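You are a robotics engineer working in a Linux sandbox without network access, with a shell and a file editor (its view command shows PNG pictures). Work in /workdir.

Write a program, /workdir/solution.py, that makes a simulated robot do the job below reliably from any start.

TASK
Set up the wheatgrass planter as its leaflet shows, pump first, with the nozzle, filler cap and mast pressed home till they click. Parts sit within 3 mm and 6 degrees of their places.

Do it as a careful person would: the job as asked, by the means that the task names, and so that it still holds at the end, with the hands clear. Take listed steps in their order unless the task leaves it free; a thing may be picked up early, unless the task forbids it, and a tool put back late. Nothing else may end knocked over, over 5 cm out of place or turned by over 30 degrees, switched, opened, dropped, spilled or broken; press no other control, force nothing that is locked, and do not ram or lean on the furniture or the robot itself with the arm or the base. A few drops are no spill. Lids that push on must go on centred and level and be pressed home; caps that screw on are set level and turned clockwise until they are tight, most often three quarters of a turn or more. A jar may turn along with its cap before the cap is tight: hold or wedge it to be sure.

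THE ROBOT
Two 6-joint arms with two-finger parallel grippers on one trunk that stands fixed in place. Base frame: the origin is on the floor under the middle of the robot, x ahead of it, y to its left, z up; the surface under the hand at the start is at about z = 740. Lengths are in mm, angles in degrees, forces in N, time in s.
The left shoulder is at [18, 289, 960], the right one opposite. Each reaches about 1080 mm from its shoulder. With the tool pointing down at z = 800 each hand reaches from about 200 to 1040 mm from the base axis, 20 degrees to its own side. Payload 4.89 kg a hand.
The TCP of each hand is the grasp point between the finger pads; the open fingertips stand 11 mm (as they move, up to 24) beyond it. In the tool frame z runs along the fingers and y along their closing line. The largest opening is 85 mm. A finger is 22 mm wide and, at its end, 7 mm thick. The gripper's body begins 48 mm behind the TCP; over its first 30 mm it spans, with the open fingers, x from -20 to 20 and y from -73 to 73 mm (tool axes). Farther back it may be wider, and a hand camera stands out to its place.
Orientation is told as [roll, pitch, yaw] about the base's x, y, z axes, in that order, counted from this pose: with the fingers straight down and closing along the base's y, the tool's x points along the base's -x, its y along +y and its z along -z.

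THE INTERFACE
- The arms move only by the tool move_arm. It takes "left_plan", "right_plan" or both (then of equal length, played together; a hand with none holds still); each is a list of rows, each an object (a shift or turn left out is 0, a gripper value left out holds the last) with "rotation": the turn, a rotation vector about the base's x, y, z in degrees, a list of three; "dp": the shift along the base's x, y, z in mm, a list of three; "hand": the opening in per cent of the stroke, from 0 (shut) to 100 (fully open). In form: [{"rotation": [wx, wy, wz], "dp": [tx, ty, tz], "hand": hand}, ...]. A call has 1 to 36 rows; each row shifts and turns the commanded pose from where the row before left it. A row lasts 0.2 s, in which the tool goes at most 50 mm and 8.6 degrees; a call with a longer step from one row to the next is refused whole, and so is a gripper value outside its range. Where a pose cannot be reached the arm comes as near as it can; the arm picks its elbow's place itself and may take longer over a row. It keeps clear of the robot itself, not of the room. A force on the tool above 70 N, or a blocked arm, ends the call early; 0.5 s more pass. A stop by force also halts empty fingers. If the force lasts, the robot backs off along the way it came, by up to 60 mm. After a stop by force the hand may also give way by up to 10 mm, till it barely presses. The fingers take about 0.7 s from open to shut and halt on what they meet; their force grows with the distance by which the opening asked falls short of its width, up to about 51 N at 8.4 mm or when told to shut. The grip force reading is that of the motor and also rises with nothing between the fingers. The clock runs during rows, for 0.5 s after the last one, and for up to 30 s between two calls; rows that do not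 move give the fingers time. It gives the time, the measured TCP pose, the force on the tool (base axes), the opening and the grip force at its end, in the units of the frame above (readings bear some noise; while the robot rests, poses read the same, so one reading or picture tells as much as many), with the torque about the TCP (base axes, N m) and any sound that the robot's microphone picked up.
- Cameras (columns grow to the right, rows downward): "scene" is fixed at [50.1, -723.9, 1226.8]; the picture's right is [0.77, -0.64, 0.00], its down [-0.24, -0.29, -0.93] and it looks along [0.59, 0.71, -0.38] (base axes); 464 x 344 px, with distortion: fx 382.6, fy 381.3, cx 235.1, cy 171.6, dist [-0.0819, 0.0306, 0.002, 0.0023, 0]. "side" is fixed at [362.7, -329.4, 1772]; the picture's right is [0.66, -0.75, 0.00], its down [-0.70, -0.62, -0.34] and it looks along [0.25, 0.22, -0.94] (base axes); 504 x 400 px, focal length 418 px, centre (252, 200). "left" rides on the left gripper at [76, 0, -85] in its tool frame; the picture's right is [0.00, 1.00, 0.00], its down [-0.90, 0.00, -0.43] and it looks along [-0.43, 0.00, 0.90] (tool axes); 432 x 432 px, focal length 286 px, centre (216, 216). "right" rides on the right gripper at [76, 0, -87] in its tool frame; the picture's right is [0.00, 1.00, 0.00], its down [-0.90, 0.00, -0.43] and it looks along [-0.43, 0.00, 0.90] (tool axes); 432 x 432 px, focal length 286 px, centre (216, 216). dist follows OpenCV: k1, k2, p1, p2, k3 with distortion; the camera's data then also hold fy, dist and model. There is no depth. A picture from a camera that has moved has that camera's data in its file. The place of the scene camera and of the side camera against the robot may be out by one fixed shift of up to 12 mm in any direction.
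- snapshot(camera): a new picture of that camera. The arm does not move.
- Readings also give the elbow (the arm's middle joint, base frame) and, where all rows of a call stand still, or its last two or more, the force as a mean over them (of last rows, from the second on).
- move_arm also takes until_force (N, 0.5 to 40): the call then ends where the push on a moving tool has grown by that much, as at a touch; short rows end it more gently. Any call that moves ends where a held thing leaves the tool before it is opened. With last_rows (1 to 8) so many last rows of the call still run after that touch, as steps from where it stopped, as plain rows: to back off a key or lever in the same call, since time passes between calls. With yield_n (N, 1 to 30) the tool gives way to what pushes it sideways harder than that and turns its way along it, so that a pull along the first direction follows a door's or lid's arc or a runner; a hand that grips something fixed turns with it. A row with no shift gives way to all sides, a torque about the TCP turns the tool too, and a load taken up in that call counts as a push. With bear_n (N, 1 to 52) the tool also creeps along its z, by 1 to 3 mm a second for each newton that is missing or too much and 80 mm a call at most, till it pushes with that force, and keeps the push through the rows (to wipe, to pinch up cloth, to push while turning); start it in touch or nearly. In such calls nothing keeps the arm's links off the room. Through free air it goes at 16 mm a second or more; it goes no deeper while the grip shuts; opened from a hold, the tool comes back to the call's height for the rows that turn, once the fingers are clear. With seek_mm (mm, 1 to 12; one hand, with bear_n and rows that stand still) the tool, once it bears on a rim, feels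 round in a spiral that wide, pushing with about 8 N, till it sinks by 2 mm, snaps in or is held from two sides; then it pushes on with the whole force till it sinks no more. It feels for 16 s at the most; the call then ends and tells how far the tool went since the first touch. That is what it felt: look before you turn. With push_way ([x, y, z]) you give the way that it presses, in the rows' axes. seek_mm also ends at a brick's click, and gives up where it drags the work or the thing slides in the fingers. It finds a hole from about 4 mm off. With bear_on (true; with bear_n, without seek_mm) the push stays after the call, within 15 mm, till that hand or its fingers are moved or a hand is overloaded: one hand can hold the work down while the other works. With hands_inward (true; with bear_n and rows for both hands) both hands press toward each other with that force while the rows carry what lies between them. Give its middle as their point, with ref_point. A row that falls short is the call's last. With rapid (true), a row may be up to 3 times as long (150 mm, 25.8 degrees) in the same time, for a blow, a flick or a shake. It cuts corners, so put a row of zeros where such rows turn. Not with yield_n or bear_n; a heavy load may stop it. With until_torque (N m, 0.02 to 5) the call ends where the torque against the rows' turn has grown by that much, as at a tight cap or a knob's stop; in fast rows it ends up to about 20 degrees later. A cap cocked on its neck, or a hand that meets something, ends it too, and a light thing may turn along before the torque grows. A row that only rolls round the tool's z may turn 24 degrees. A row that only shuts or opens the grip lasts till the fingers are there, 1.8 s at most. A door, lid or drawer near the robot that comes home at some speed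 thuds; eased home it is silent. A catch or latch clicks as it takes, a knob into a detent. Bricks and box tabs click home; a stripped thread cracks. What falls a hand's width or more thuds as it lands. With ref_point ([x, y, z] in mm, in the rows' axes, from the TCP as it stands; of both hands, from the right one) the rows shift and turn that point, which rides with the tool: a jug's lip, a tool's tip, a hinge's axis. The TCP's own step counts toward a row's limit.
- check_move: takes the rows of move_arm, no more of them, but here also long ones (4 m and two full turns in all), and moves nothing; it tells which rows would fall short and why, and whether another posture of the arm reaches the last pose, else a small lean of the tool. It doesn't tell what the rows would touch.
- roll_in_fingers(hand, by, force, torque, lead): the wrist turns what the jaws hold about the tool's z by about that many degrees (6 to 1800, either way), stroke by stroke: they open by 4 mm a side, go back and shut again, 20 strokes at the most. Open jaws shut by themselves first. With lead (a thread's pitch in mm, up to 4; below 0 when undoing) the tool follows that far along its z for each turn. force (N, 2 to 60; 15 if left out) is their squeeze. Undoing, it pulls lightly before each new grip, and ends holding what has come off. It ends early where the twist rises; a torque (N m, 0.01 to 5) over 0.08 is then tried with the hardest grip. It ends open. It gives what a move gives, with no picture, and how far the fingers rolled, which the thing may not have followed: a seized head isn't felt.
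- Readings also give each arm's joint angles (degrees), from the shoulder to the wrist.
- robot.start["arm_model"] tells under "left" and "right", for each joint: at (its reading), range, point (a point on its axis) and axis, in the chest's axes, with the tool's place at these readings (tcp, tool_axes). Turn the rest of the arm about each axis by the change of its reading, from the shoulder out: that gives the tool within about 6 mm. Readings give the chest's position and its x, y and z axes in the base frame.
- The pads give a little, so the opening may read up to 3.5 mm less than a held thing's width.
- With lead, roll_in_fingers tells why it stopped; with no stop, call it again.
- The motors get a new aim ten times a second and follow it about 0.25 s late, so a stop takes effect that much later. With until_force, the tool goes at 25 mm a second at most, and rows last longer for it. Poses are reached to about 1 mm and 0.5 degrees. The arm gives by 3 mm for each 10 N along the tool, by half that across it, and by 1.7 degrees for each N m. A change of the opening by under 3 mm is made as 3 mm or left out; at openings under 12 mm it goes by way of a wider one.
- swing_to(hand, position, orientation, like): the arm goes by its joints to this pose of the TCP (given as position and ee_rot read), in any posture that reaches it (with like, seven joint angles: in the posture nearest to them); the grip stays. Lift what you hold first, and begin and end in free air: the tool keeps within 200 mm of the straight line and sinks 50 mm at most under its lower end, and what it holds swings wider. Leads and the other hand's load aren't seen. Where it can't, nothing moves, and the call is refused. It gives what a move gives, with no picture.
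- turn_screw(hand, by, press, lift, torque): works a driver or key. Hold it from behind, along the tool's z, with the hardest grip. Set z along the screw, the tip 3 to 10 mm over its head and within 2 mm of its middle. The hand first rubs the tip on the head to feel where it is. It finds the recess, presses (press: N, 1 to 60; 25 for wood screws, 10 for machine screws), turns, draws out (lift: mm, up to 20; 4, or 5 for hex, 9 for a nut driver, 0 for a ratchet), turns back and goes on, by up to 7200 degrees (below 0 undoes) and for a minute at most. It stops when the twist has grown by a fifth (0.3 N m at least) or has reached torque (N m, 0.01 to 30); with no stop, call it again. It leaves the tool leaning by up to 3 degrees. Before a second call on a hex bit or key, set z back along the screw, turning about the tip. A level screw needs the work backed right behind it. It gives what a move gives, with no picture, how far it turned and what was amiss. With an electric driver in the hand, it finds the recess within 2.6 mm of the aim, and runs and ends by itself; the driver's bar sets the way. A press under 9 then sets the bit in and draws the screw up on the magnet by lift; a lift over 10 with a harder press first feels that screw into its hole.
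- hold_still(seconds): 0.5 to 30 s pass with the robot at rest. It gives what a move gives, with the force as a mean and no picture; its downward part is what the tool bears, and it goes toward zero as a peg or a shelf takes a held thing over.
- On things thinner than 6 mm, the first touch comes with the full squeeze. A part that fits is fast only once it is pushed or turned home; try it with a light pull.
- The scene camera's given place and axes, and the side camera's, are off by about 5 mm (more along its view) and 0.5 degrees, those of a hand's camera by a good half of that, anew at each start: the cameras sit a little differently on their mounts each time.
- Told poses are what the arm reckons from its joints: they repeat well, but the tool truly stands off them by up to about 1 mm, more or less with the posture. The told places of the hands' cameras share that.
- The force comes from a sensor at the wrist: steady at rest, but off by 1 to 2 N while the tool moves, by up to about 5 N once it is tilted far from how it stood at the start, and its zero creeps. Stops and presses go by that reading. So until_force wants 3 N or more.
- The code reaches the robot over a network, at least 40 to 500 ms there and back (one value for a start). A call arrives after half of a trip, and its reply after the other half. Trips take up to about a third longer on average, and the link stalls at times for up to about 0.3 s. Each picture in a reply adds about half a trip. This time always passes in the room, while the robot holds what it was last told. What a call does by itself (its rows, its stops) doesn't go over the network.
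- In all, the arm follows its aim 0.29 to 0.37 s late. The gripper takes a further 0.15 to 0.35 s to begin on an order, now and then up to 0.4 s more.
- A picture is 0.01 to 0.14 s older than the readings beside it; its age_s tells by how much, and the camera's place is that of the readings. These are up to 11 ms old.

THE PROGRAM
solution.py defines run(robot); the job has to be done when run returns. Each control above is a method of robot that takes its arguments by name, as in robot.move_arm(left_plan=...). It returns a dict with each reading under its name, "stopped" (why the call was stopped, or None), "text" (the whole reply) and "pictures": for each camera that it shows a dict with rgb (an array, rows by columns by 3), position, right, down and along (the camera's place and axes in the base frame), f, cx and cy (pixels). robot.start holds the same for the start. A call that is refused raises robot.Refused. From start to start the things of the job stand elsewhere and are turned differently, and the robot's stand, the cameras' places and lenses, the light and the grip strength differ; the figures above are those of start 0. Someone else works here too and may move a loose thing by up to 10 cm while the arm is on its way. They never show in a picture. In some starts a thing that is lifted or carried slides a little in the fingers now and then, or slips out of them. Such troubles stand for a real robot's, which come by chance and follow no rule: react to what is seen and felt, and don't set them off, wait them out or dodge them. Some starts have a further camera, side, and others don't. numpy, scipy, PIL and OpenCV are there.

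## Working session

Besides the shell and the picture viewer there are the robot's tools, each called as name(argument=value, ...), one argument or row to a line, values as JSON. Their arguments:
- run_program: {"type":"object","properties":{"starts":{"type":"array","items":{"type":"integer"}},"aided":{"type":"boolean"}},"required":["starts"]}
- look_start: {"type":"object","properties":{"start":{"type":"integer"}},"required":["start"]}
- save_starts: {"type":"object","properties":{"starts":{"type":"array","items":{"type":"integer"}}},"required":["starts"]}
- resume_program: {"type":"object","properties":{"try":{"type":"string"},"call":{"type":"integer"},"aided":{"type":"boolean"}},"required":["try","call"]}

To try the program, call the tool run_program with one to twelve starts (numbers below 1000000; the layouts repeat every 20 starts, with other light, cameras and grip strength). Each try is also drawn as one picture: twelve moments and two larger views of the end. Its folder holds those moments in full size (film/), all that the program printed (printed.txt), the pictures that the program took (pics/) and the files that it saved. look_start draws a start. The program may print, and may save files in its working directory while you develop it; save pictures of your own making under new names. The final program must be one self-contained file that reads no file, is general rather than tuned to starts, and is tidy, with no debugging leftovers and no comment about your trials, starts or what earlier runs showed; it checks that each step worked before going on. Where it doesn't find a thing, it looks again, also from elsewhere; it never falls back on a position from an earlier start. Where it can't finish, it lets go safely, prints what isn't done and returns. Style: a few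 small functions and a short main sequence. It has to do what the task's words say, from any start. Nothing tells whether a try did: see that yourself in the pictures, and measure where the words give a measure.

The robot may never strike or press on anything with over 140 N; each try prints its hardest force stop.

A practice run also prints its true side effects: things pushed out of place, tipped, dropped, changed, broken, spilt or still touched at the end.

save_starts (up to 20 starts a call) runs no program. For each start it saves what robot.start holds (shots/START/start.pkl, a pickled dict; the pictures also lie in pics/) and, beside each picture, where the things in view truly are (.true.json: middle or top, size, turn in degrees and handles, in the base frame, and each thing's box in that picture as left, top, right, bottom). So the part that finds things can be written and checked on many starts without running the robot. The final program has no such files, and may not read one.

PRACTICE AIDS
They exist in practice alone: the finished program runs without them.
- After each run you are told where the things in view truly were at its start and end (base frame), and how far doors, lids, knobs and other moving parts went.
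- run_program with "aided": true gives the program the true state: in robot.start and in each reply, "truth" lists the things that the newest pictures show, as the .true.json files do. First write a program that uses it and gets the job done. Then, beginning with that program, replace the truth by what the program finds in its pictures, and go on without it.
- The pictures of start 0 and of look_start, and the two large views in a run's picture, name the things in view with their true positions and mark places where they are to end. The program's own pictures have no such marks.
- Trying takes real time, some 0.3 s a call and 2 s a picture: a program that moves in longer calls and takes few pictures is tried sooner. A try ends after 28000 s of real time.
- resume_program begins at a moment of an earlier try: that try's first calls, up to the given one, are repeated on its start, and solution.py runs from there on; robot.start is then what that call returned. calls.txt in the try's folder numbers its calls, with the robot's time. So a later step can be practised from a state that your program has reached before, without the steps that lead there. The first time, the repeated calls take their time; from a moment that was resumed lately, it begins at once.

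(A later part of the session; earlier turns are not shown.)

```bash
cd /workdir && cat src/a_shapes.py src/b_vision.py
```

```text
"""Sets up the wheatgrass planter as its leaflet shows.

The hand cameras are calibrated on the deck. Every part is then found by its outline, taken,
checked in the fingers, set in its place by touch and checked once more. Lengths are in mm,
angles in degrees; poses are 4 x 4 matrices in the base frame.
"""
from contextlib import suppress
from copy import copy
from dataclasses import dataclass, field

import cv2
import numpy as np
from scipy.optimize import least_squares
from scipy.spatial.transform import Rotation

UP = np.array([0., 0., 1.])


class Trouble(Exception):
    """A step did not work."""


# ---------------------------------------------------------------- poses

def pose(position=(0, 0, 0), yaw=0., turn=(0, 0, 0)):
    """The pose at a position, turned by yaw and then by a rotation vector."""
    matrix = np.eye(4)
    rotation = Rotation.from_rotvec(turn, degrees=True) * Rotation.from_euler('z', yaw, degrees=True)
    matrix[:3, :3], matrix[:3, 3] = rotation.as_matrix(), position
    return matrix


def moved(at, shift=(0, 0, 0), turn=(0, 0, 0)):
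    """A pose shifted and turned about its own origin, along the base's axes."""
    matrix = pose(turn=turn) @ at
    matrix[:3, 3] = at[:3, 3] + shift
    return matrix


def apply(at, points):
    return np.asarray(points) @ at[:3, :3].T + at[:3, 3]


def yaw_of(at):
    return np.degrees(np.arctan2(at[1, 0] - at[0, 1], at[0, 0] + at[1, 1]))


def tilt_of(at):
    return np.degrees(np.arccos(np.clip(at[2, 2], -1, 1)))


def angle_between(a, b):
    return np.degrees(np.arccos(np.clip(((a[:3, :3] * b[:3, :3]).sum() - 1) / 2, -1, 1)))


def wrap(angle, period=360):
    return (angle + period / 2) % period - period / 2


def apart(a, b):
    """The level distance between two poses."""
    return np.linalg.norm(a[:2, 3] - b[:2, 3])


def close_to(a, b, distance, angle):
    return np.linalg.norm(a[:3, 3] - b[:3, 3]) < distance and angle_between(a, b) < angle


def unit(vectors):
    return vectors / np.maximum(np.linalg.norm(vectors, axis=-1, keepdims=True), 1e-9)


# ---------------------------------------------------------------- shapes
# A shape is a table of points on a thing's edges. Each row holds a point, the normals of the two
# faces that meet there and the thing's tone. A point lies on the outline seen by a camera if just
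# one of its two faces looks at that camera.

# Colours are logarithms: brightness, red against green and yellow against blue. For each tone:
# the mix of these that falls at its outline, a clear fall, its usual hue, the spread of the hue,
# its range of brightness, and whether a gleam may turn the fall into a rise.
TONES = {
    'black': (-1, 0, 0, .25, 0, 0, .08, -9, -.1, 0),
    'glossy': (-1, 0, 0, .25, 0, 0, .08, -9, .1, 1),
    'shiny': (-1, 0, 0, .25, 0, 0, .15, -9, 9, 1),
    'white': (1, 0, 0, .18, 0, 0, .18, -.25, 9, 0),
    'clear': (.12, -1, -1, .06, -.06, -.045, .05, -.7, 9, 0),
    'milky': (1, .67, .33, .22, -.15, -.09, .1, -.7, 9, 0),
    'brown': (-.2, 1, 1, .2, .17, .21, .06, -9, .3, 0),
    'red': (0, 1, .5, .4, .95, .58, .12, -9, 9, 0),
    'yellow': (.4, 0, 1, .25, .14, 1.05, .12, -9, 9, 0),
    'blue': (0, -.5, -1, .3, -.42, -.74, .1, -9, 9, 0),
    'teal': (0, -1, -.5, .3, -.77, -.4, .12, -9, 9, 0),
}
TONE_TABLE = np.array(list(TONES.values()), np.float32)


def edge_rows(points, first, second, tone):
    points, first, second = np.broadcast_arrays(points, first, second)
    index = np.full((len(points), 1), list(TONES).index(tone))
    return np.hstack([points, unit(first), unit(second), index])


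def lathe(profile, tone, walls=(), at=(0, 0), hole=False, count=28):
    """A convex round body (or a round hole) from (radius, height) pairs listed from below.

    walls numbers the stretches of the profile that are true surfaces.
    """
    def ring(radius, height, shift=0.):
        angle = (np.arange(count) + shift) * 2 * np.pi / count
        return np.stack([radius * np.cos(angle), radius * np.sin(angle), np.full(count, height)], 1)

    steps = np.diff(np.array(profile, float), axis=0)
    faces = [(0, -1)] + [(-dz if hole else dz, -dr) for dr, dz in steps] + [(0, 1)]
    rows = [edge_rows(ring(*corner), ring(*faces[i]), ring(*faces[i + 1]), tone)
            for i, corner in enumerate(profile)]
    for i in walls:
        count_along = max(1, int(steps[i, 1] / 6))
        for share in (np.arange(count_along) + .5) / count_along:
            rows.append(edge_rows(ring(*(profile[i] + share * steps[i])), ring(*faces[i + 1], -.5),
                                  ring(*faces[i + 1], .5), tone))
    rows = np.vstack(rows)
    rows[:, :2] += at
    return rows


def block(size, heights, tone, at=(0, 0), flat=False, corner=2.):
    """A box between two heights; a flat one is just its top face, seen against anything."""
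    half = np.array([size[0], size[1], heights[1] - heights[0]]) / 2
    middle, axes, rows = np.array([*at, np.mean(heights)]), np.eye(3), []
    for along, a, b in ((0, 1, 2), (1, 0, 2), (2, 0, 1))[:2 if flat else 3]:
        reach = max(half[along] - corner, 0)
        offsets = np.linspace(-reach, reach, int(np.clip(reach / 2, 1, 20)) + 1)[:, None] * axes[along]
        for first in (axes[a], -axes[a]):
            for second in (axes[b], -axes[b])[:1 if flat else 2]:
                normals = (UP + first / 5, first / 5 - UP) if flat else (first, second)
                rows.append(edge_rows(middle + (first + second) * half + offsets, *normals, tone))
    return np.vstack(rows)


def between_heights(shape, low, high):
    return shape[(shape[:, 2] >= low) & (shape[:, 2] <= high)]


def tube(radii, heights, tone):
    """The flanks of a round body, without its end faces."""
    return between_heights(lathe(list(zip(radii, heights)), tone, [0]), heights[0] + 1, heights[1] - 1)


def placed(shape, at):
    turn = at[:3, :3].T
    return np.hstack([apply(at, shape[:, :3]), shape[:, 3:6] @ turn, shape[:, 6:9] @ turn, shape[:, 9:]])


# ---------------------------------------------------------------- the kit
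# The planter's frame: x to its back, y to its left, z up from the table under the tank's middle.
# A part's frame is parallel to that, with the origin under the part.

POT_HOLES = [(14, -96), (14, -32), (14, 32), (14, 96)]
CAP_HOLE, FLOAT_HOLE, CRADLE, SOCKET, HANDLE = (-32, 64), (-32, -64), (-24, 0), (69, 0), (-32, 0)

BOSS = block((26, 36), (0, 70), 'white', SOCKET, flat=True)
RIM = np.vstack([block((112, 280), (0, 70), 'white', flat=True, corner=4), BOSS[BOSS[:, 0] > 60],
                 block((15, 25.4), (0, 67.7), 'black', SOCKET, flat=True)])
HOLES = {at: lathe([(radius, 0), (radius, 8)], 'teal', at=at, hole=True)
         for at, radius in {CAP_HOLE: 10.5, FLOAT_HOLE: 8.6, **dict.fromkeys(POT_HOLES, 17.5)}.items()}
DECK, DECK_TOP = (np.vstack([block((102, 270), (0, 8), 'teal', flat=flat, corner=4), *HOLES.values()])
                  for flat in (False, True))
LEAFLET = placed(block((297, 421), (-1, 0), 'white', (148.5, 0), flat=True), pose(turn=(0, -60, 0)))
SLEEVE, SLEEVE_TOP = (block((20.5, 28.7), (0, 21.5), 'white', flat=flat) for flat in (False, True))
HOOD_HOLE = block((10.3, 18.4), (0, 21.4), 'black', flat=True)
HOOD = np.vstack([block((43.6, 219.2), (1, 16), 'white', (-55.2, 0), corner=9), SLEEVE[SLEEVE[:, 0] > -8], HOOD_HOLE])
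PUMP = block((25.1, 35.7), (0, 25.8), 'glossy')
NOZZLE = lathe([(9, 0), (10.75, 13), (10.75, 18.5), (8.6, 21.5)], 'blue', walls=[1])
POT = lathe([(13.1, 0), (22.8, 30), (22.8, 33.3), (17, 43.2)], 'shiny')
MOUTH = lathe([(14, 43.1), (14, 43.2)], 'black')
POD = lathe([(9.4, 0), (12.6, 47.8)], 'brown', walls=[0])
DOME_PROFILE = [(20.4, 0), (21, 24.2), (15.2, 31), (8, 34)]
DOME = lathe(DOME_PROFILE, 'clear', walls=[0, 1])
FLOAT_HEAD = lathe([(11.15, 38.7), (11.15, 52.6)], 'red', walls=[0])
STEM = between_heights(lathe([(8, 0), (8, 38)], 'white', walls=[0]), 0, 37)
CAP_HEAD = lathe([(13.8, 7.9), (13.8, 21.3)], 'yellow', walls=[0])
PLUG = between_heights(lathe([(10, 0), (10, 8)], 'yellow', walls=[0]), 0, 7)
SHAFT = block((14, 24), (0, 142.4), 'shiny')
TENON = block((10, 18), (142.4, 162.2), 'black')
HOLDER = block((48, 48), (0, 6), 'black', corner=6)


@dataclass
class Kind:
    """How a part looks and how it is handled."""
    shape: np.ndarray
    spots: list             # points in it, each with the tone there
    height: float
    width: float = 0        # between the fingers
    grip: tuple = (0, 0, 0)  # where the fingertips go
    squeeze: float = 3      # by how much the opening asked falls short of the width
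    entry: float = 0        # how far over its seat it first can touch
    nudge: float = 9        # the push that it gets if it catches on its way in
    clicks: bool = False
    period: int = 0         # it looks the same after this turn; 0 if it is round
    step: float = 4         # the grid on which it is searched for
    sway: int = 180         # how far it may stand turned


KINDS = {
    'deck': Kind(DECK, [((*HANDLE, 30), 'teal'), ((0, 125, 8), 'teal'), ((0, -125, 8), 'teal')],
                 30, 44, (*HANDLE, 12), 10, 8, period=360, step=8),
    'tank': Kind(RIM, [((*SOCKET, 68), 'black')], 70, period=360, step=7, sway=25),
    'leaflet': Kind(LEAFLET, [((2, -200, 3), 'white'), ((2, 200, 3), 'white')], 0, period=360, step=8, sway=15),
    'mast': Kind(np.vstack([TENON, HOLDER]), [((0, 0, 157), 'black')],
                 162, 24, (0, 0, 105), 9, 44, 14, clicks=True, period=180),
    'hood': Kind(HOOD, [((0, 0, 19), 'black'), ((-55, 60, 16), 'white'), ((-55, -60, 16), 'white')],
                 21, 29, (0, 0, 3), 9, 20, 18, period=360, step=6),
    'pot': Kind(np.vstack([POT, MOUTH]), [((0, 0, 30), 'black')], 43, 34.6, (0, 0, 35), 3, 30),
    'pod': Kind(POD, [((0, 0, 24), 'brown')], 49, 25, (0, 0, 39), 2.5, 40),
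    'dome': Kind(DOME, [((0, 0, 18), 'clear')], 34, 41.4, (0, 0, 10), 3, 10),
    'float': Kind(FLOAT_HEAD, [((0, 0, 46), 'red')], 54, 22.4, (0, 0, 41), 8, 38),
    'cap': Kind(CAP_HEAD, [((0, 0, 15), 'yellow')], 23, 28.5, (0, 0, 11), 9, 8, clicks=True),
    'nozzle': Kind(NOZZLE, [((0, 0, 14), 'blue')], 22, 21.4, (0, 0, 7), 9, 10, clicks=True),
    'pump': Kind(PUMP, [((0, 0, 13), 'black')], 38, 36, (0, 0, 12), 6, 6, period=180),
}

# Holds across a part, with their widths, by which it can be brought to a handier place.
CROSSWISE = {'pump': [((0, 0, 12), 26)], 'hood': [((-55, -40, 3), 44), ((-55, 40, 3), 44)]}

# What shows of a part in its seat, where that is not its whole shape.
SEATED = {
    'pump': block((25.1, 35.7), (0, 25.8), 'glossy', flat=True),
    'deck': DECK_TOP,
    'pot': lathe([(22.8, 30), (22.8, 33.3), (17, 43.2)], 'black'),
    'dome': lathe(DOME_PROFILE, 'milky', walls=[0, 1]),
    'mast': TENON,
    'hood': np.vstack([SLEEVE_TOP[SLEEVE_TOP[:, 0] > -8], HOOD_HOLE]),
}
SEEDS = np.array([(x, y, 48) for x in range(-9, 10) for y in range(-9, 10)])

# The upper edges of the narrow holes, in the planter's frame.
NARROW = {name: placed(between_heights(HOLES[hole], 7, 9), pose(UP * 62))
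          for name, hole in (('float', FLOAT_HOLE), ('cap', CAP_HOLE))}

# For a part that has fallen over: the turns about its x and y after which it rests, the heights at
# which it can be taken, and its shape as seen from the side.
FALLEN = {
    'pump': ([(90, 0), (0, 90), (140, 0)], [13], np.vstack([PUMP, tube((4, 4), (25, 39), 'glossy')])),
    'nozzle': ([(0, 84), (0, 180)], [14], np.vstack([NOZZLE, tube((9, 9), (0, 12), 'blue')])),
    'pot': ([(0, 72), (0, 180)], [31, 12], np.vstack([POT, tube((13.1, 16.5), (0, 30), 'shiny'),
                                                      tube((17.2, 17.2), (34, 43), 'shiny')])),
    'pod': ([(0, 86)], [30, 14], POD),
    'dome': ([(0, 90), (0, 180)], [16], DOME),
    'float': ([(0, 85)], [43, 18], np.vstack([FLOAT_HEAD, STEM])),
    'cap': ([(0, 64), (0, 90), (0, 180)], [14], np.vstack([CAP_HEAD, PLUG])),
    'mast': ([(90, 0), (0, 90)], [105, 70], np.vstack([between_heights(TENON, 143, 163), SHAFT])),
}

# The leaflet's steps: each part and its seat in the planter's frame.
STEPS = [('pump', (*CRADLE, 5)), ('nozzle', (*CRADLE, 33)), ('deck', (0, 0, 62)),
         *[(name, (*hole, height)) for name, height in (('pot', 40), ('pod', 43), ('dome', 73)) for hole in POT_HOLES],
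         ('float', (*FLOAT_HOLE, 32)), ('cap', (*CAP_HOLE, 62)), ('mast', (*SOCKET, 27.5)), ('hood', (*SOCKET, 170))]


@dataclass(eq=False)
class Part:
    name: str
    at: np.ndarray
    views: list = field(default_factory=list)   # the pictures in which it was found again

    @property
    def kind(self):
        return KINDS[self.name]

    @property
    def upright(self):
        return tilt_of(self.at) < 30

    @property
    def shape(self):
        return FALLEN[self.name][2] if 30 < tilt_of(self.at) < 150 and self.name in FALLEN else self.kind.shape

    def under(self, frame):
        """The part, with its pose taken as one within a frame."""
        return Part(self.name, frame @ self.at)

    def points(self):
        x, y, _ = self.kind.grip
        return apply(self.at, np.vstack([self.shape[:, :3], (x, y, 0), (x, y, self.kind.height)]))


def resting(name, turn):
    """The pose of a part that is turned by a rotation vector and rests on the plane z = 0."""
    part = Part(name, pose(turn=turn))
    return moved(part.at, -apply(part.at, part.kind.spots[0][0]) * (1, 1, 0) - UP * part.points()[:, 2].min()
                 if not part.upright else (0, 0, 0))


def fingertip(opening):
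    """How far the fingertips stand beyond the TCP."""
    return np.sqrt(57 ** 2 - (opening / 2 - 6) ** 2) - 32.8


def hand_boxes(opening):
    """The hand as boxes (least and greatest x, y, z) in the frame of its pose, z pointing up."""
    gap, tip = opening / 2, -fingertip(opening)
    sides = [(-11, 11, gap, gap + 14, tip, tip + 50), (-19, 19, gap + 2, gap + 24, tip + 40, 50),
             (-19, 19, gap + 2, min(gap + 44, 75), tip + 48, 60)]
    mirrored = [(x0, x1, -y1, -y0, z0, z1) for x0, x1, y0, y1, z0, z1 in sides]
    return np.array(sides + mirrored + [(-20, 20, -73, 73, 48, 80), (-100, 0, -25, 25, 68, 120),
                                        (-45, 45, -45, 45, 78, 250)])


def corners(box):
    return np.array([(x, y, z) for x in box[:2] for y in box[2:4] for z in box[4:]])


# ---------------------------------------------------------------- seeing

TABLE = (265, 1090, -480, 540)      # the least and greatest x and y at which things are looked for


def balanced(rgb):
    """A picture's colours, in which the grey of the table is about zero."""
    image = cv2.GaussianBlur(rgb.astype(np.float32) + 1, (0, 0), .6)
    pixels = cv2.blur(image, (5, 5))[::4, ::4].reshape(-1, 3)
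    pixels = pixels[(pixels.min(1) > 45) & (pixels.max(1) < 245)]
    casts, cast = np.log(pixels / pixels[:, 1:2]), np.zeros(3)
    for width in (.3, .15, .08, .05):
        distance = np.abs(casts - cast).max(1)
        grey = distance <= max(width, np.percentile(distance, 5))
        cast = np.median(casts[grey], 0)
    channels = np.log(.1 + .9 * image / np.exp(cast) / np.median(pixels[grey, 1]))
    return (channels @ np.array([(1 / 3, 1, .5), (1 / 3, -1, .5), (1 / 3, 0, -1)])).astype(np.float32)


class View:
    """A picture of a hand's camera, with the pose of the hand at that time."""

    def __init__(self, picture, hand, opening, mount):
        self.hand, self.opening = hand, opening
        self.focal, self.centre = picture['f'], np.array([picture['cx'], picture['cy']])
        self.told = pose(picture['position'])
        axes = np.stack([picture[axis] for axis in ('right', 'down', 'along')], 1)
        self.told[:3, :3] = Rotation.from_matrix(axes).as_matrix()
        self.image = balanced(picture['rgb'])
        self.detail = self.image - cv2.GaussianBlur(self.image, (0, 0), 4)     # without soft shadows
        self.glare = (cv2.blur(picture['rgb'], (2, 2)).min(2) > 245).astype(np.uint8)
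        self.remount(mount)

    def mounted(self, mount):
        return self.told @ pose(mount[:3], turn=mount[3:])

    def remount(self, mount):
        """Corrects the camera's pose by the error of its mount and masks the fingers."""
        self.camera = self.mounted(mount)
        self.free = np.zeros(self.image.shape[:2], np.uint8)
        self.free[2:-2, 2:-2] = 1
        for box in hand_boxes(self.opening)[:7]:
            self.hide(apply(self.hand, corners(box)))

    def hide(self, points):
        hull = cv2.convexHull(self.project(points).round().astype(np.int32))
        cv2.fillConvexPoly(self.free, hull, 0)
        cv2.polylines(self.free, [hull], True, 0, 5)

    def without(self, parts):
        view = copy(self)
        view.free = self.free.copy()
        for part in parts:
            view.hide(part.points())
        return view

    def project(self, points, camera=None):
        camera = self.camera if camera is None else camera
        local = (points - camera[:3, 3]) @ camera[:3, :3]
        return self.centre + self.focal * local[..., :2] / np.maximum(local[..., 2:], 15)

    def sees(self, pixels):
        return sample(self.free, pixels) > 0


def sample(image, pixels):
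    """An image's values at pixels; zero outside it."""
    count = pixels[..., 0].size
    grid = np.zeros((count // 500 + 1, 500, 2), np.float32)
    grid.reshape(-1, 2)[:count] = pixels.reshape(-1, 2) - .5
    values = cv2.remap(image, grid, None, cv2.INTER_LINEAR)
    return values.reshape(-1, *image.shape[2:])[:count].reshape(pixels.shape[:-1] + image.shape[2:])


def likeness(colours, tones):
    """How well colours match tones (rows of TONE_TABLE), from 0 to 1. Glare may make a hue pale."""
    hue, usual = colours[..., 1:], tones[..., 4:6]
    bleached = (colours[..., 0] > .18) & (usual[..., 1] > 1)    # yellow under a lamp
    depth = np.clip((hue * usual).sum(-1) / ((usual ** 2).sum(-1) + 1e-9), .3 * ~bleached, 1.5)
    distance = np.linalg.norm(hue - depth[..., None] * usual, axis=-1) / tones[..., 6]
    return np.clip(3 - 2 * distance, 0, 1) * (colours[..., 0] >= tones[..., 7]) * (colours[..., 0] <= tones[..., 8])


def outline(shape, shifts, view):
    """For a shape at many shifts: which shift, point, outward normal and tone of outline points."""
    rays = shifts - view.camera[:3, 3]
    first, second = ((shape[:, :3] * normal).sum(1) + rays @ normal.T
                     for normal in (shape[:, 3:6], shape[:, 6:9]))
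    which, row = np.nonzero(first * second < 0)
    normals = unit(np.abs(second[which, row, None]) * shape[row, 3:6]
                   + np.abs(first[which, row, None]) * shape[row, 6:9])
    return which, shape[row, :3] + shifts[which], normals, TONE_TABLE[shape[row, 9].astype(int)]


def falls(image, inner, outer, tones):
    """The fall of each tone between two pixels, as a share of a clear one."""
    fall = ((sample(image, inner) - sample(image, outer)) * tones[..., :3]).sum(-1) / tones[..., 3]
    return np.where(tones[..., 9] > 0, np.abs(fall), fall)


def scores(shape, shifts, views, margin, strict=False):
    """The share of a shape's outline that the views show, for each shift.

    A strict score counts only edges that are sharp and run along the outline.
    """
    shown, seen = np.zeros((2, len(shifts)))
    for view in views:
        which, points, normals, tones = outline(shape, shifts, view)
        inner, outer = view.project(points - margin * normals), view.project(points + margin * normals)
        if strict:
            middle, along = (inner + outer) / 2, (outer - inner)[:, ::-1] * (.5, -.5)
            fall = 5 * falls(view.detail, inner, outer, tones)
            fall -= 7 * np.abs(falls(view.detail, middle + along, middle - along, tones))
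        else:
            fall = falls(view.image, inner, outer, tones)
        fits = likeness(sample(view.image, view.project(points - 2.5 * normals) if strict else inner), tones)
        weight = (view.sees(inner) & view.sees(outer)) * unit(view.camera[:3, 3] - points)[:, 2] ** 3
        weight *= 1 - sample(view.glare, inner) * sample(view.glare, outer)
        weight /= np.bincount(which)[which]
        shown += np.bincount(which, weight * fits * np.clip(fall, 0, 1), len(shifts))
        seen += np.bincount(which, weight, len(shifts))
    return shown / np.maximum(seen, min(.15 * len(views), .6))


def score(shape, at, views):
    return scores(placed(shape, at), np.zeros((1, 3)), views, 1.3, strict=True)[0]


def edges(shape, view, reach):
    """Outline points with the pixels of the edges found near them, and their normals in the picture."""
    _, points, normals, tones = outline(shape, np.zeros((1, 3)), view)
    pixels, normals = view.project(points), unit(normals @ view.camera[:3, :2])
    widths = np.maximum(reach * view.focal / np.linalg.norm(points - view.camera[:3, 3], axis=1), 2)
    keep = view.sees(pixels + normals * widths[:, None]) & view.sees(pixels - normals * widths[:, None])
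    points, pixels, normals, tones, widths = (a[keep] for a in (points, pixels, normals, tones, widths))
    if not len(points):
        return points, pixels, normals
    steps = np.arange(-widths.max() - .25, widths.max() + .5, .25)
    inner, outer = (pixels[:, None] + (steps[:, None] + shift) * normals[:, None] for shift in (-.75, .75))
    fall = falls(view.detail, inner, outer, tones[:, None])
    peaks = (fall >= np.roll(fall, 1, 1)) & (fall >= np.roll(fall, -1, 1)) & (np.abs(steps) < widths[:, None])
    merit = fall * peaks * (1 - .5 * (steps / widths[:, None]) ** 2)
    found = merit.max(1) > .15
    return points[found], (pixels + steps[merit.argmax(1), None] * normals)[found], normals[found]


def robust(misses, start):
    return least_squares(misses, start, loss='cauchy', f_scale=.6, max_nfev=25).x


LEVEL = np.eye(6)[[0, 1, 5]] * 10
LOOSE = np.eye(6) * 10


def fit(shape, at, views, freedom=LEVEL, reaches=(4, 2, 1.2)):
    """The pose at which a shape's outline lies on the pictures' edges.

    Each row of freedom is a shift and a turn of the size that the pose may be out by.
    """
    def changed(amounts):
        change = amounts @ freedom
        return moved(at, change[:3], change[3:])

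    amounts = np.zeros(len(freedom))
    for reach in reaches:
        now = changed(amounts)
        found = [(view, *edges(placed(shape, now), view, reach)) for view in views]

        def misses(trial):
            change = changed(trial) @ np.linalg.inv(now)
            return np.concatenate([((view.project(apply(change, points)) - pixels) * normals).sum(1) / reach
                                   for view, points, pixels, normals in found] + [trial / 2])
        amounts = robust(misses, amounts)
    return changed(amounts)


def shows(views, points, tone, unseen=0):
    """The share of the views in which points have a tone; unseen stands in where there is none."""
    votes, seen = 0, 0
    for view in views:
        pixels = view.project(points)
        weight = view.sees(pixels) * unit(view.camera[:3, 3] - points)[..., 2] ** 3
        votes, seen = votes + weight * likeness(sample(view.image, pixels), np.array(TONES[tone])), seen + weight
    return (votes + unseen * np.maximum(.1 - seen, 0)) / np.maximum(seen, .1)


def stances(name, height, fallen=False):
    """The ways in which a part may rest at a height, turned finely enough for a search."""
    kind = KINDS[name]
    poses = []
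    for turn in [(0, 0)] + (FALLEN[name][0] if fallen and name in FALLEN else []):
        part = Part(name, moved(resting(name, (*turn, 0)), UP * height))
        period = kind.period if np.linalg.norm(turn) % 180 == 0 else 360
        step = min(np.degrees(1.5 * kind.step / np.abs(part.points()[:, :2]).max()), 22.5)
        poses += [pose(yaw=yaw) @ part.at for yaw in np.arange(0, max(period, 1), step) if abs(wrap(yaw)) <= kind.sway]
    return poses


def search(name, bases, area, views, count=1, taken=lambda points: np.zeros(len(points), bool)):
    """The best scores and poses of a part: one of the base poses, shifted within an area."""
    kind = KINDS[name]
    grid = np.meshgrid(np.arange(*area[:2], kind.step), np.arange(*area[2:], kind.step), [0.])
    grid, hits, sifted = np.stack(grid, -1).reshape(-1, 3), [], {}
    grid = grid[~taken(grid)]
    for base in bases:
        shifts, key = grid, ()
        for point, tone in kind.spots:
            key += tuple(apply(base, point).round())
            if key not in sifted:
                sifted[key] = shifts[shows(views, shifts + apply(base, point), tone, len(key) > 3) > .2]
            shifts = sifted[key]
        shape = placed(Part(name, base).shape, base)
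        for rows in (shape[::max(1, len(shape) // 40)], shape):
            rating = scores(rows, shifts, views, kind.step * .85)
            best = np.argsort(-rating)[:max(15, 200 * count // len(bases))]
            shifts, rating = shifts[best], rating[best]
        hits += [(value, moved(base, shift)) for value, shift in zip(rating, shifts)]
    fitted = []
    for tilt in {round(tilt_of(at)) for _, at in hits}:
        for _, at in distinct([hit for hit in hits if round(tilt_of(hit[1])) == tilt], count + 2 + len(views), 6, 35):
            shape = Part(name, at).shape
            at = fit(shape, at, views, LEVEL[:3 if kind.period or tilt % 180 else 2], (kind.step * 1.2, 2.5, 1.5))
            if not taken(apply(at, [kind.spots[0][0]]))[0]:
                fitted.append((score(shape, at, views) - (.05 if tilt else 0), at))
    return distinct(fitted, count, 20, 360)


def distinct(hits, count, distance, angle):
    """The best scores and poses that differ from each other by a distance or an angle."""
    picked = []
    for value, at in sorted(hits, key=lambda hit: -hit[0]):
        if all(apart(at, other) > distance or angle_between(at, other) > angle for _, other in picked):
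            picked.append((value, at))
        if len(picked) == count:
            break
    return picked


def around(at, reach):
    """The part of the table within a reach of a pose."""
    span = np.array([-reach, reach])
    return (*np.clip(at[0, 3] + span, *TABLE[:2]), *np.clip(at[1, 3] + span, *TABLE[2:]))


def cluttered(views, points):
    """Which points of the table's plane no view shows as bare table."""
    bare, seen = np.zeros((2, len(points)))
    for view in views:
        shade = cv2.GaussianBlur(view.image[..., 0], (0, 0), 1)
        sharp = np.hypot(cv2.Sobel(shade, -1, 1, 0), cv2.Sobel(shade, -1, 0, 1)) > .37
        busy = sharp & (view.free > 0)
        busy = cv2.morphologyEx(busy.astype(np.uint8), cv2.MORPH_CLOSE, np.ones((13, 13), np.uint8))
        pixels = view.project(points)
        weight = view.sees(pixels) * unit(view.camera[:3, 3] - points)[:, 2] ** 3
        bare, seen = bare + weight * (sample(busy, pixels) == 0), seen + weight
    return (seen > 0) & (bare < .25 * seen)


def calibrate(views, deck, rise):
    """The error of a camera's mount and the deck's pose that make all views of the deck agree.

    rise is how far the deck's height may be out.
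    """
    def deck_at(values):
        return moved(deck, values[6:9] * (1, 1, rise / 10), (0, 0, values[9]))

    values = np.zeros(10)
    for reach in (14, 10, 7, 4, 2.5, 1.5, 1.5):
        now = deck_at(values)
        found = [(view, *edges(placed(KINDS['deck'].shape, now), view, reach)) for view in views]

        def misses(trial):
            change = deck_at(trial) @ np.linalg.inv(now)
            return np.concatenate(
                [((view.project(apply(change, points), view.mounted(trial[:6])) - pixels) * normals).sum(1) / reach
                 for view, points, pixels, normals in found] + [trial[:3] / 20, trial[3:6] / 2, trial[8:9] / 10])
        values = robust(misses, values)
        for view in views:
            view.remount(values[:6])
    return values[:6], deck_at(values)
```

```bash
cd /workdir && cat src/c_arm.py && sed -n 1,260p src/d_job.py
```

```text
# ---------------------------------------------------------------- the arms

class Blocked(Trouble):
    """The hand did not get where it was sent."""


class Dropped(Trouble):
    """The part has left the fingers."""

    def __init__(self, part):
        super().__init__(f'the {part.name} slipped out of the fingers')
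        self.at = part.at


def rows_along(path):
    return [{'dp': (b[:3, 3] - a[:3, 3]).tolist(),
             'rotation': Rotation.from_matrix(b[:3, :3] @ a[:3, :3].T).as_rotvec(degrees=True).tolist()}
            for a, b in zip(path, path[1:])]


class Arm:
    """One arm with its hand and camera. The hand's pose has z up and its camera towards -x."""
    STRETCH = 808

    def __init__(self, robot, side):
        self.robot, self.side = robot, side
        self.sign = 1 if side == 'left' else -1
        self.base = np.add(robot.start['chest position'], robot.start['arm_model'][side]['point'][0])
        self.mount = np.zeros(6)
        self.load = None        # the part in the fingers, with its pose in the hand's frame
        self.clicked = False
        self.read(robot.start)
        self.aim = self.at

    def read(self, reply):
        self.at = pose(reply[self.side + '_position'])
        self.at[:3, :3] = Rotation.from_euler('xyz', reply[self.side + '_ee_rot'], degrees=True).as_matrix()
        self.opening, self.force = reply[self.side + '_grip_width'], reply[self.side + '_ft_force'][2]
        self.stopped = reply.get('stopped')
        self.gripping = reply[self.side + '_finger_force'] > 3
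        self.clicked |= any(sound in str(reply.get('heard')) for sound in ('snap', 'click'))

    def look(self):
        picture = self.robot.snapshot(camera=self.side)['pictures'][self.side]
        return View(picture, self.at, self.opening, self.mount)

    def wrist(self, at):
        """The wrist's bearing from the shoulder, the arm's stretch and the wrist's height over the hand."""
        offset = at[:3, 3] + 242 * at[:3, 2] - self.base
        level = max(np.hypot(*offset[:2]), 140)
        bearing = np.arctan2(offset[1], offset[0]) + self.sign * np.arcsin(133 / level)
        lean = np.arctan2(at[0, 2] * np.cos(bearing) + at[1, 2] * np.sin(bearing), at[2, 2])
        out, up = np.sqrt(level ** 2 - 133 ** 2) - 100 * np.cos(lean), offset[2] + 100 * np.sin(lean)
        return np.degrees(bearing), np.hypot(out, up), min(up, offset[2]) + self.base[2] - at[2, 3]

    def winding(self, at):
        """The hand's yaw as the last joint reaches it."""
        bearing = self.wrist(at)[0]
        return bearing + wrap(yaw_of(at) - bearing)

    def reaches(self, at):
        bearing, stretch, height = self.wrist(at)
        return stretch < self.STRETCH and height > 130 and abs(wrap(yaw_of(at) - bearing)) < 165

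    def confirms(self, at):
        """Whether the robot, too, finds a pose with a leaning hand within reach."""
        if tilt_of(at) < 10:
            return True
        path = self.between(self.aim, self.drawn_in(moved(at, UP * 120)), np.linspace(0, 1, 8)) + [at]
        return 'every row is in reach' in self.robot.check_move(**{self.side + '_plan': rows_along(path)})['text']

    def drawn_in(self, at):
        """The pose, brought towards the shoulder as far as it is beyond reach."""
        while self.wrist(at)[1] > self.STRETCH:
            at = moved(at, unit((self.base - at[:3, 3]) * (1, 1, 0)) * 3)
        return at

    def between(self, start, goal, shares):
        """Poses on the way from one to another, turning the way that the last joint allows."""
        ends = np.array([[*at[:3, 3], self.winding(at),
                          *Rotation.from_matrix((at @ pose(yaw=-yaw_of(at)))[:3, :3]).as_rotvec(degrees=True)]
                         for at in (start, goal)])
        return [pose(values[:3], values[3], values[4:]) for values in ends[0] + np.outer(shares, ends[1] - ends[0])]

    def rows(self, *goals):
        """Rows that lead through the goals, easing into and out of each stretch."""
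        path = [self.aim]
        for goal in goals:
            start = path[-1]
            turn = abs(self.winding(goal) - self.winding(start)) + 70 * np.linalg.norm(goal[:3, 2] - start[:3, 2])
            count = int(1.5 * max(np.linalg.norm(goal[:3, 3] - start[:3, 3]) / 45, turn / 8)) + 1
            shares = np.arange(1, count + 1) / count
            path += self.between(start, goal, shares ** 2 * (3 - 2 * shares))
        return rows_along(path)

    def play(self, rows, **options):
        """Plays rows; tells whether they were cut short."""
        for first in range(0, len(rows), 36):
            reply = self.robot.move_arm(**{self.side + '_plan': rows[first:first + 36]}, **options)
            self.read(reply)
            for row in rows[first:first + 36]:
                self.aim = moved(self.aim, row.get('dp', (0, 0, 0)), row.get('rotation', (0, 0, 0)))
            short = bool(self.stopped) or not close_to(self.aim, self.at, 4, 3)
            if short or 'bear_n' in options:
                self.aim = moved(self.at, -UP * .3 * max(self.force, 0))    # the arm gives under a load
            if self.load and ('left the tool' in str(self.stopped) or not self.gripping):
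                load, self.load = self.load, None
                raise Dropped(load.under(self.at))
            if short:
                return True
        return False

    def move(self, *goals, opening=None, **options):
        rows = self.rows(*goals)
        if opening is not None:
            rows[0]['hand'] = min(opening / .85, 100)
        if self.play(rows, **options) and close_to(self.at, goals[-1], 25, 10) and 'force' not in str(self.stopped):
            self.play(self.rows(goals[-1]), until_force=8)
        if not close_to(self.at, goals[-1], 5, 4):
            raise Blocked(f'the {self.side} arm did not get where it was sent')

    def rise(self, height):
        if height > self.at[2, 3]:
            self.move(self.drawn_in(moved(self.aim, UP * (height - self.aim[2, 3]))))

    def lower(self, depth, force=5):
        """Goes down by a depth at most, and tells whether it touched something on the way."""
        count = int(depth / 4) + 1
        return self.play([{'dp': [0, 0, -depth / count]}] * count, until_force=force)

    def press(self, force):
        self.play([{}] * 16, bear_n=force, push_way=[0, 0, -1])
        self.play(self.rows(self.at))

    def open_to(self, opening):
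        self.load = None
        self.play([{'hand': min(opening / .85, 100)}])


# ---------------------------------------------------------------- the room

def gaps(boxes, at, points):
    """For each box of a hand that comes down from above, the distance to the nearest of some points."""
    points = points[np.linalg.norm(points[:, :2] - at[:2, 3], axis=1) < 230]
    if tilt_of(at) > 10:
        points = np.vstack([points - UP * depth for depth in (0, 20, 45, 90, 160)])
    local = (points - at[:3, 3]) @ at[:3, :3]
    beyond = np.maximum(np.maximum(boxes[:, None, ::2] - local, (local - boxes[:, None, 1::2]) * (1, 1, 0)), 0)
    return np.linalg.norm(beyond, axis=2).min(1, initial=99)


def covered(parts, points, margin=0.):
    """Which points lie over or next to one of some parts."""
    inside = np.zeros(len(points), bool)
    for part in parts:
        frame = np.linalg.inv(pose(part.at[:3, 3], yaw_of(part.at)))
        extent, offsets = apply(frame, part.points())[:, :2], apply(frame, points)[:, :2]
        inside |= ((offsets > extent.min(0) - margin) & (offsets < extent.max(0) + margin)).all(1)
    return inside


class Room:
    """What is known of the table and the things on it."""

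    def __init__(self):
        self.table = 740.
        self.tank = None
        self.loose = []
        self.fitted = []        # parts with their poses in the planter's frame
        self.clutter = np.zeros((0, 3))
        self.ghosts = []        # what was taken for a part, but was not there when seen from near

    @property
    def decked(self):
        return any(part.name == 'deck' for part in self.fitted)

    def parts(self):
        planter = [] if self.tank is None else [Part('tank', self.tank)]
        return planter + [part.under(self.tank) for part in self.fitted] + self.loose

    def obstacles(self, but=None):
        points = np.vstack([np.zeros((0, 3))] + [part.points() for part in self.parts() if part is not but])
        return np.unique((points / 2).round() * 2, axis=0)

    def risk(self, boxes, at, obstacles, wanted):
        """A cost that is 1 for a touch and falls by the factor e for each wanted gap."""
        return (np.exp(-gaps(boxes, at, obstacles) / wanted).max()
                + np.exp(-gaps(boxes, at, self.clutter) / 12).sum() / 30)

    def stock(self, views):
        """Finds the tank and the loose parts, and marks what else stands on the table."""
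        for name in list(KINDS)[1:]:
            count = max(sum(name == step for step, _ in STEPS), 1)
            hits = search(name, stances(name, self.table), TABLE, views, count,
                          lambda points: covered(self.parts(), points, 4))
            found = [Part(name, at) for value, at in hits if value > .4]
            note(name, ' '.join('%.2f' % value for value, _ in hits))
            if name != 'tank':
                self.loose += found
            elif found:
                self.tank = found[0].at
            else:
                raise Trouble('the tank is not to be seen')
        grid = np.stack(np.meshgrid(np.arange(280, 1120, 6), np.arange(-560, 620, 6), [self.table]), -1).reshape(-1, 3)
        self.clutter = grid[cluttered(views, grid) & ~covered(self.parts(), grid, 22)]
        self.clutter[:, 2] += np.where(self.clutter[:, 0] > self.loose[0].at[0, 3] + 60, 270, 130)

    def spot(self, name, area, views):
        """A part that is not accounted for, standing or fallen, on the table or in the planter; or None."""
        known = [part for part in self.parts() if part.name == name]
        hits = search(name, stances(name, self.table, True), area, views, 1,
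                      lambda points: covered(self.parts() + self.ghosts, points, -4))
        hits += search(name, stances(name, self.table + (70 if self.decked else 4), True), area, views, 1,
                       lambda points: covered(known, points) | ~covered(self.parts()[:1], points))
        note('  spot', name, [(round(value, 2), at[:3, 3].round(), round(tilt_of(at))) for value, at in hits])
        value, at = max(hits, key=lambda hit: hit[0], default=(0, None))
        return Part(name, at, views) if value > .42 else None

    def take(self, part):
        self.loose.remove(part)
        self.ghosts = []
        if part.name == 'mast' and part.upright:
            self.clutter = np.vstack([self.clutter, apply(part.at, HOLDER[:, :3]) + UP * 32])

    def free_places(self, near, side):
        """A few places with much bare table around them, on the left (1) or the right (-1) side."""
        grid = np.stack(np.meshgrid(np.arange(360, 900, 30), self.tank[1, 3] + np.arange(-360, 300, 30)), -1).reshape(-1, 2)
        grid = grid[grid[:, 1] * side > -130]
        things = np.vstack([self.obstacles(), self.clutter])[:, :2]
        free = np.array([np.linalg.norm(things - place, axis=1).min() for place in grid])
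        merit = np.minimum(free, 130) - np.linalg.norm(grid - near[:2, 3], axis=1) / 20
        places = [(value, pose((*place, self.table))) for value, place, gap in zip(merit, grid, free) if gap > 45]
        return [at for _, at in distinct(places, 5, 80, 360)]


# ---------------------------------------------------------------- ways to hold a part

MOST_LEAN = 56


def sag(at, width, boxes=slice(None)):
    """The height of the lowest corner of the hand."""
    return min(apply(at, corners(box))[:, 2].min() for box in hand_boxes(width)[boxes])


def holds(part):
    """Frames in a part at which it can be held, with y along the closing line, each with the width there."""
    kind = part.kind
    if part.upright:
        return ([(pose(kind.grip, yaw), kind.width) for yaw in range(0, 360, 180 if kind.period else 10)]
                + [(pose(grip, yaw), width) for grip, width in CROSSWISE.get(part.name, ()) for yaw in (90, 270)])
    frames = [pose(UP * height, yaw) for height in FALLEN[part.name][1] for yaw in range(0, 360, 90 if kind.period else 10)]
    return [(frame, np.ptp(between_heights(part.shape, frame[2, 3] - 14, frame[2, 3] + 14)[:, :3] @ frame[:3, 1]))
            for frame in frames if abs((part.at @ frame)[2, 1]) < .05]


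def grasps(part):
    """The hand's poses that hold a part, each with the width between the fingers."""
    depth, leans = (0, range(-32, 33, 8)) if part.upright else (7, range(-180, 180, 5))
    floor = part.points()[:, 2].min() + (part.kind.grip[2] if part.upright else 1.5)
    for frame, width in holds(part):
        for lean in leans:
            at = part.at @ frame @ pose(turn=(0, lean, 0)) @ pose(UP * (fingertip(width) - depth))
            if tilt_of(at) < MOST_LEAN and sag(at, width) > floor - 10:
                yield moved(at, UP * max(floor - sag(at, width), 0)), width


def footing(load, width):
    """The most upright pose in which the hand can leave its load on the plane z = 0, or None."""
    for tilt in (0, 90, -90, 180) if load.name in FALLEN else (0,):
        rest = resting(load.name, tilt * load.at[1, :3])
        hand = rest @ np.linalg.inv(load.at)
        if tilt_of(hand) < MOST_LEAN and sag(hand, width) > (-7 if tilt else 1):
            return moved(rest, UP * max(1 - sag(hand, width), 0))
    return None


def fit_to_place(load):
    """Whether a part can go to its seat as it is held; only the tall ones leave room for a leaning hand."""
    crosswise = load.name in CROSSWISE and abs(load.at[1, 1]) < .5
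    return not crosswise and tilt_of(load.at) < (MOST_LEAN if load.name in ('deck', 'mast', 'hood') else 10)


# ---------------------------------------------------------------- the job

PROBES = [np.zeros(3)] + [apply(pose(yaw=yaw), (radius, 0, 0))
                          for radius in (1, 2) for yaw in (0, 180, 60, 240, 120, 300)]


class Job:
    def __init__(self, robot):
        self.arms = [Arm(robot, side) for side in ('left', 'right')]
        self.arm = self.arms[0]     # the one at work
        self.room = Room()

    # ------------------------------------------------------------ getting about

    def park(self, arm):
        arm.rise(self.room.table + 290 if self.room.tank is None else self.room.table + 240)
        arm.move(pose((430, 430 * arm.sign, self.room.table + 300)))

    def use(self, arm):
        """Makes an arm the one at work, with the other one out of its way."""
        if arm is not self.arm:
            self.park(self.arm)
        self.arm = arm
        return arm

    def travel(self, goal, opening=None):
        """Goes up, across and down to a goal by a way that clears all things."""
        arm, routes = self.arm, []
        boxes, obstacles, start = hand_boxes(opening or arm.opening), self.room.obstacles(), arm.aim
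        if arm.load:
            boxes = np.vstack([boxes, np.stack([arm.load.points().min(0), arm.load.points().max(0)], 1).ravel()])
        near = min(start[0, 3], goal[0, 3])
        for extra in range(0, 240, 20):
            height = max(start[2, 3], goal[2, 3]) + extra
            up, over = (arm.drawn_in(moved(at, UP * (height - at[2, 3]))) for at in (start, goal))
            for via in ([], [moved(at, (near - at[0, 3], 0, 0)) for at in (up, over) if at[0, 3] > near + 40]):
                way = [up, *via, over]
                risks = [self.room.risk(boxes, at, obstacles, 8) for a, b in zip(way, way[1:])
                         for at in arm.between(a, b, np.linspace(0, 1, 14))]
                routes.append((max(risks) + np.mean(risks) + extra / 600 + .02 * len(via), way))
            if extra / 600 > min(cost for cost, _ in routes):
                break
        way = min(routes, key=lambda route: route[0])[1]
        if way[0][2, 3] > start[2, 3] + 70 and apart(way[0], start) > 1:
            way.insert(0, arm.drawn_in(moved(start, UP * 60)))
        last = len(way)
        if way[-1][2, 3] > goal[2, 3] + 70 and apart(way[-1], goal) > 1:
            way.append(arm.drawn_in(moved(goal, UP * 60)))
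        if self.room.risk(boxes, goal, obstacles, 8) < .1:
            arm.move(*way, goal, opening=opening)
        else:
            arm.move(*way[:last], opening=opening)
            arm.move(*way[last:], goal, until_force=8)

    # ------------------------------------------------------------ finding things

    def sweep(self, arm, again):
        """Pictures of an arm's half of the table; a second sweep takes them from other places."""
        views = []
        self.use(arm).rise(self.room.table + 290)
        for x, y, pitch in ((400, 40, 0), (400, 230, 0), (600, 230, 0), (800, 230, -8), (600, 40, 0)):
            at = pose((x - 60 * again, 50 + (y + 90 * again) * arm.sign, self.room.table + 290), 0, (0, pitch, 0))
            arm.move(arm.drawn_in(at), opening=85)
            views.append(arm.look())
        return views

    def look_at(self, point, distance, yaw=0, pitch=0):
        """A picture with a point a little above its middle."""
        at = pose(yaw=yaw, turn=(0, pitch, 0))
        offset = np.array([76, 0, -86]) + np.array([-.34, 0, .94]) * distance
        self.travel(self.arm.drawn_in(moved(at, point + apply(at, offset))))
        return self.arm.look()

    def look_around(self, near):
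        """Two pictures of what lies around a place."""
        views = []
        for shift in (-60, 60):
            at = pose((near[0, 3] + 10, near[1, 3] + shift, self.room.table + 240))
            self.travel(self.arm.drawn_in(at), None if self.arm.load else 85)
            views.append(self.arm.look())
        return views

    def feel_table(self, deck):
        """Measures the table's height by a light touch on the deck's handle."""
        arm, top = self.arm, deck @ pose((*HANDLE, KINDS['deck'].height + fingertip(0)))
        arm.move(moved(top, UP * 170), moved(top, UP * 12), opening=0)
        if arm.lower(24, 4):
            self.room.table = deck[2, 3] + arm.at[2, 3] - top[2, 3]
        arm.move(moved(top, UP * 200), opening=85)

    def survey(self, again=False):
        """Calibrates both cameras on the deck and finds all things."""
        room, views, deck = self.room, [], None
        self.park(self.arms[1])
        for arm in self.arms:
            sweep = self.sweep(arm, again)
            if deck is None:
                hits = search('deck', stances('deck', room.table), TABLE, sweep)
                if not hits or hits[0][0] < .25:
                    raise Trouble('the deck is not to be seen')
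                deck = hits[0][1]
            close = [self.look_at(deck[:3, 3], *way) for way in ((330, 0, -28), (300, 80), (300, -80), (300,))]
            if not views:
                deck = calibrate(sweep + close, deck, 10)[1]
                self.feel_table(deck)
                deck[2, 3] = room.table
            arm.mount, deck = calibrate(sweep + close, deck, 0)
            views += sweep
        room.loose = [Part('deck', deck)]
        note('table %.1f' % room.table, *[arm.mount.round(1) for arm in self.arms])
        room.stock(views)

    def lookouts(self, near):
        """Pictures to search, each set with its area: around a place, and then the whole table."""
```

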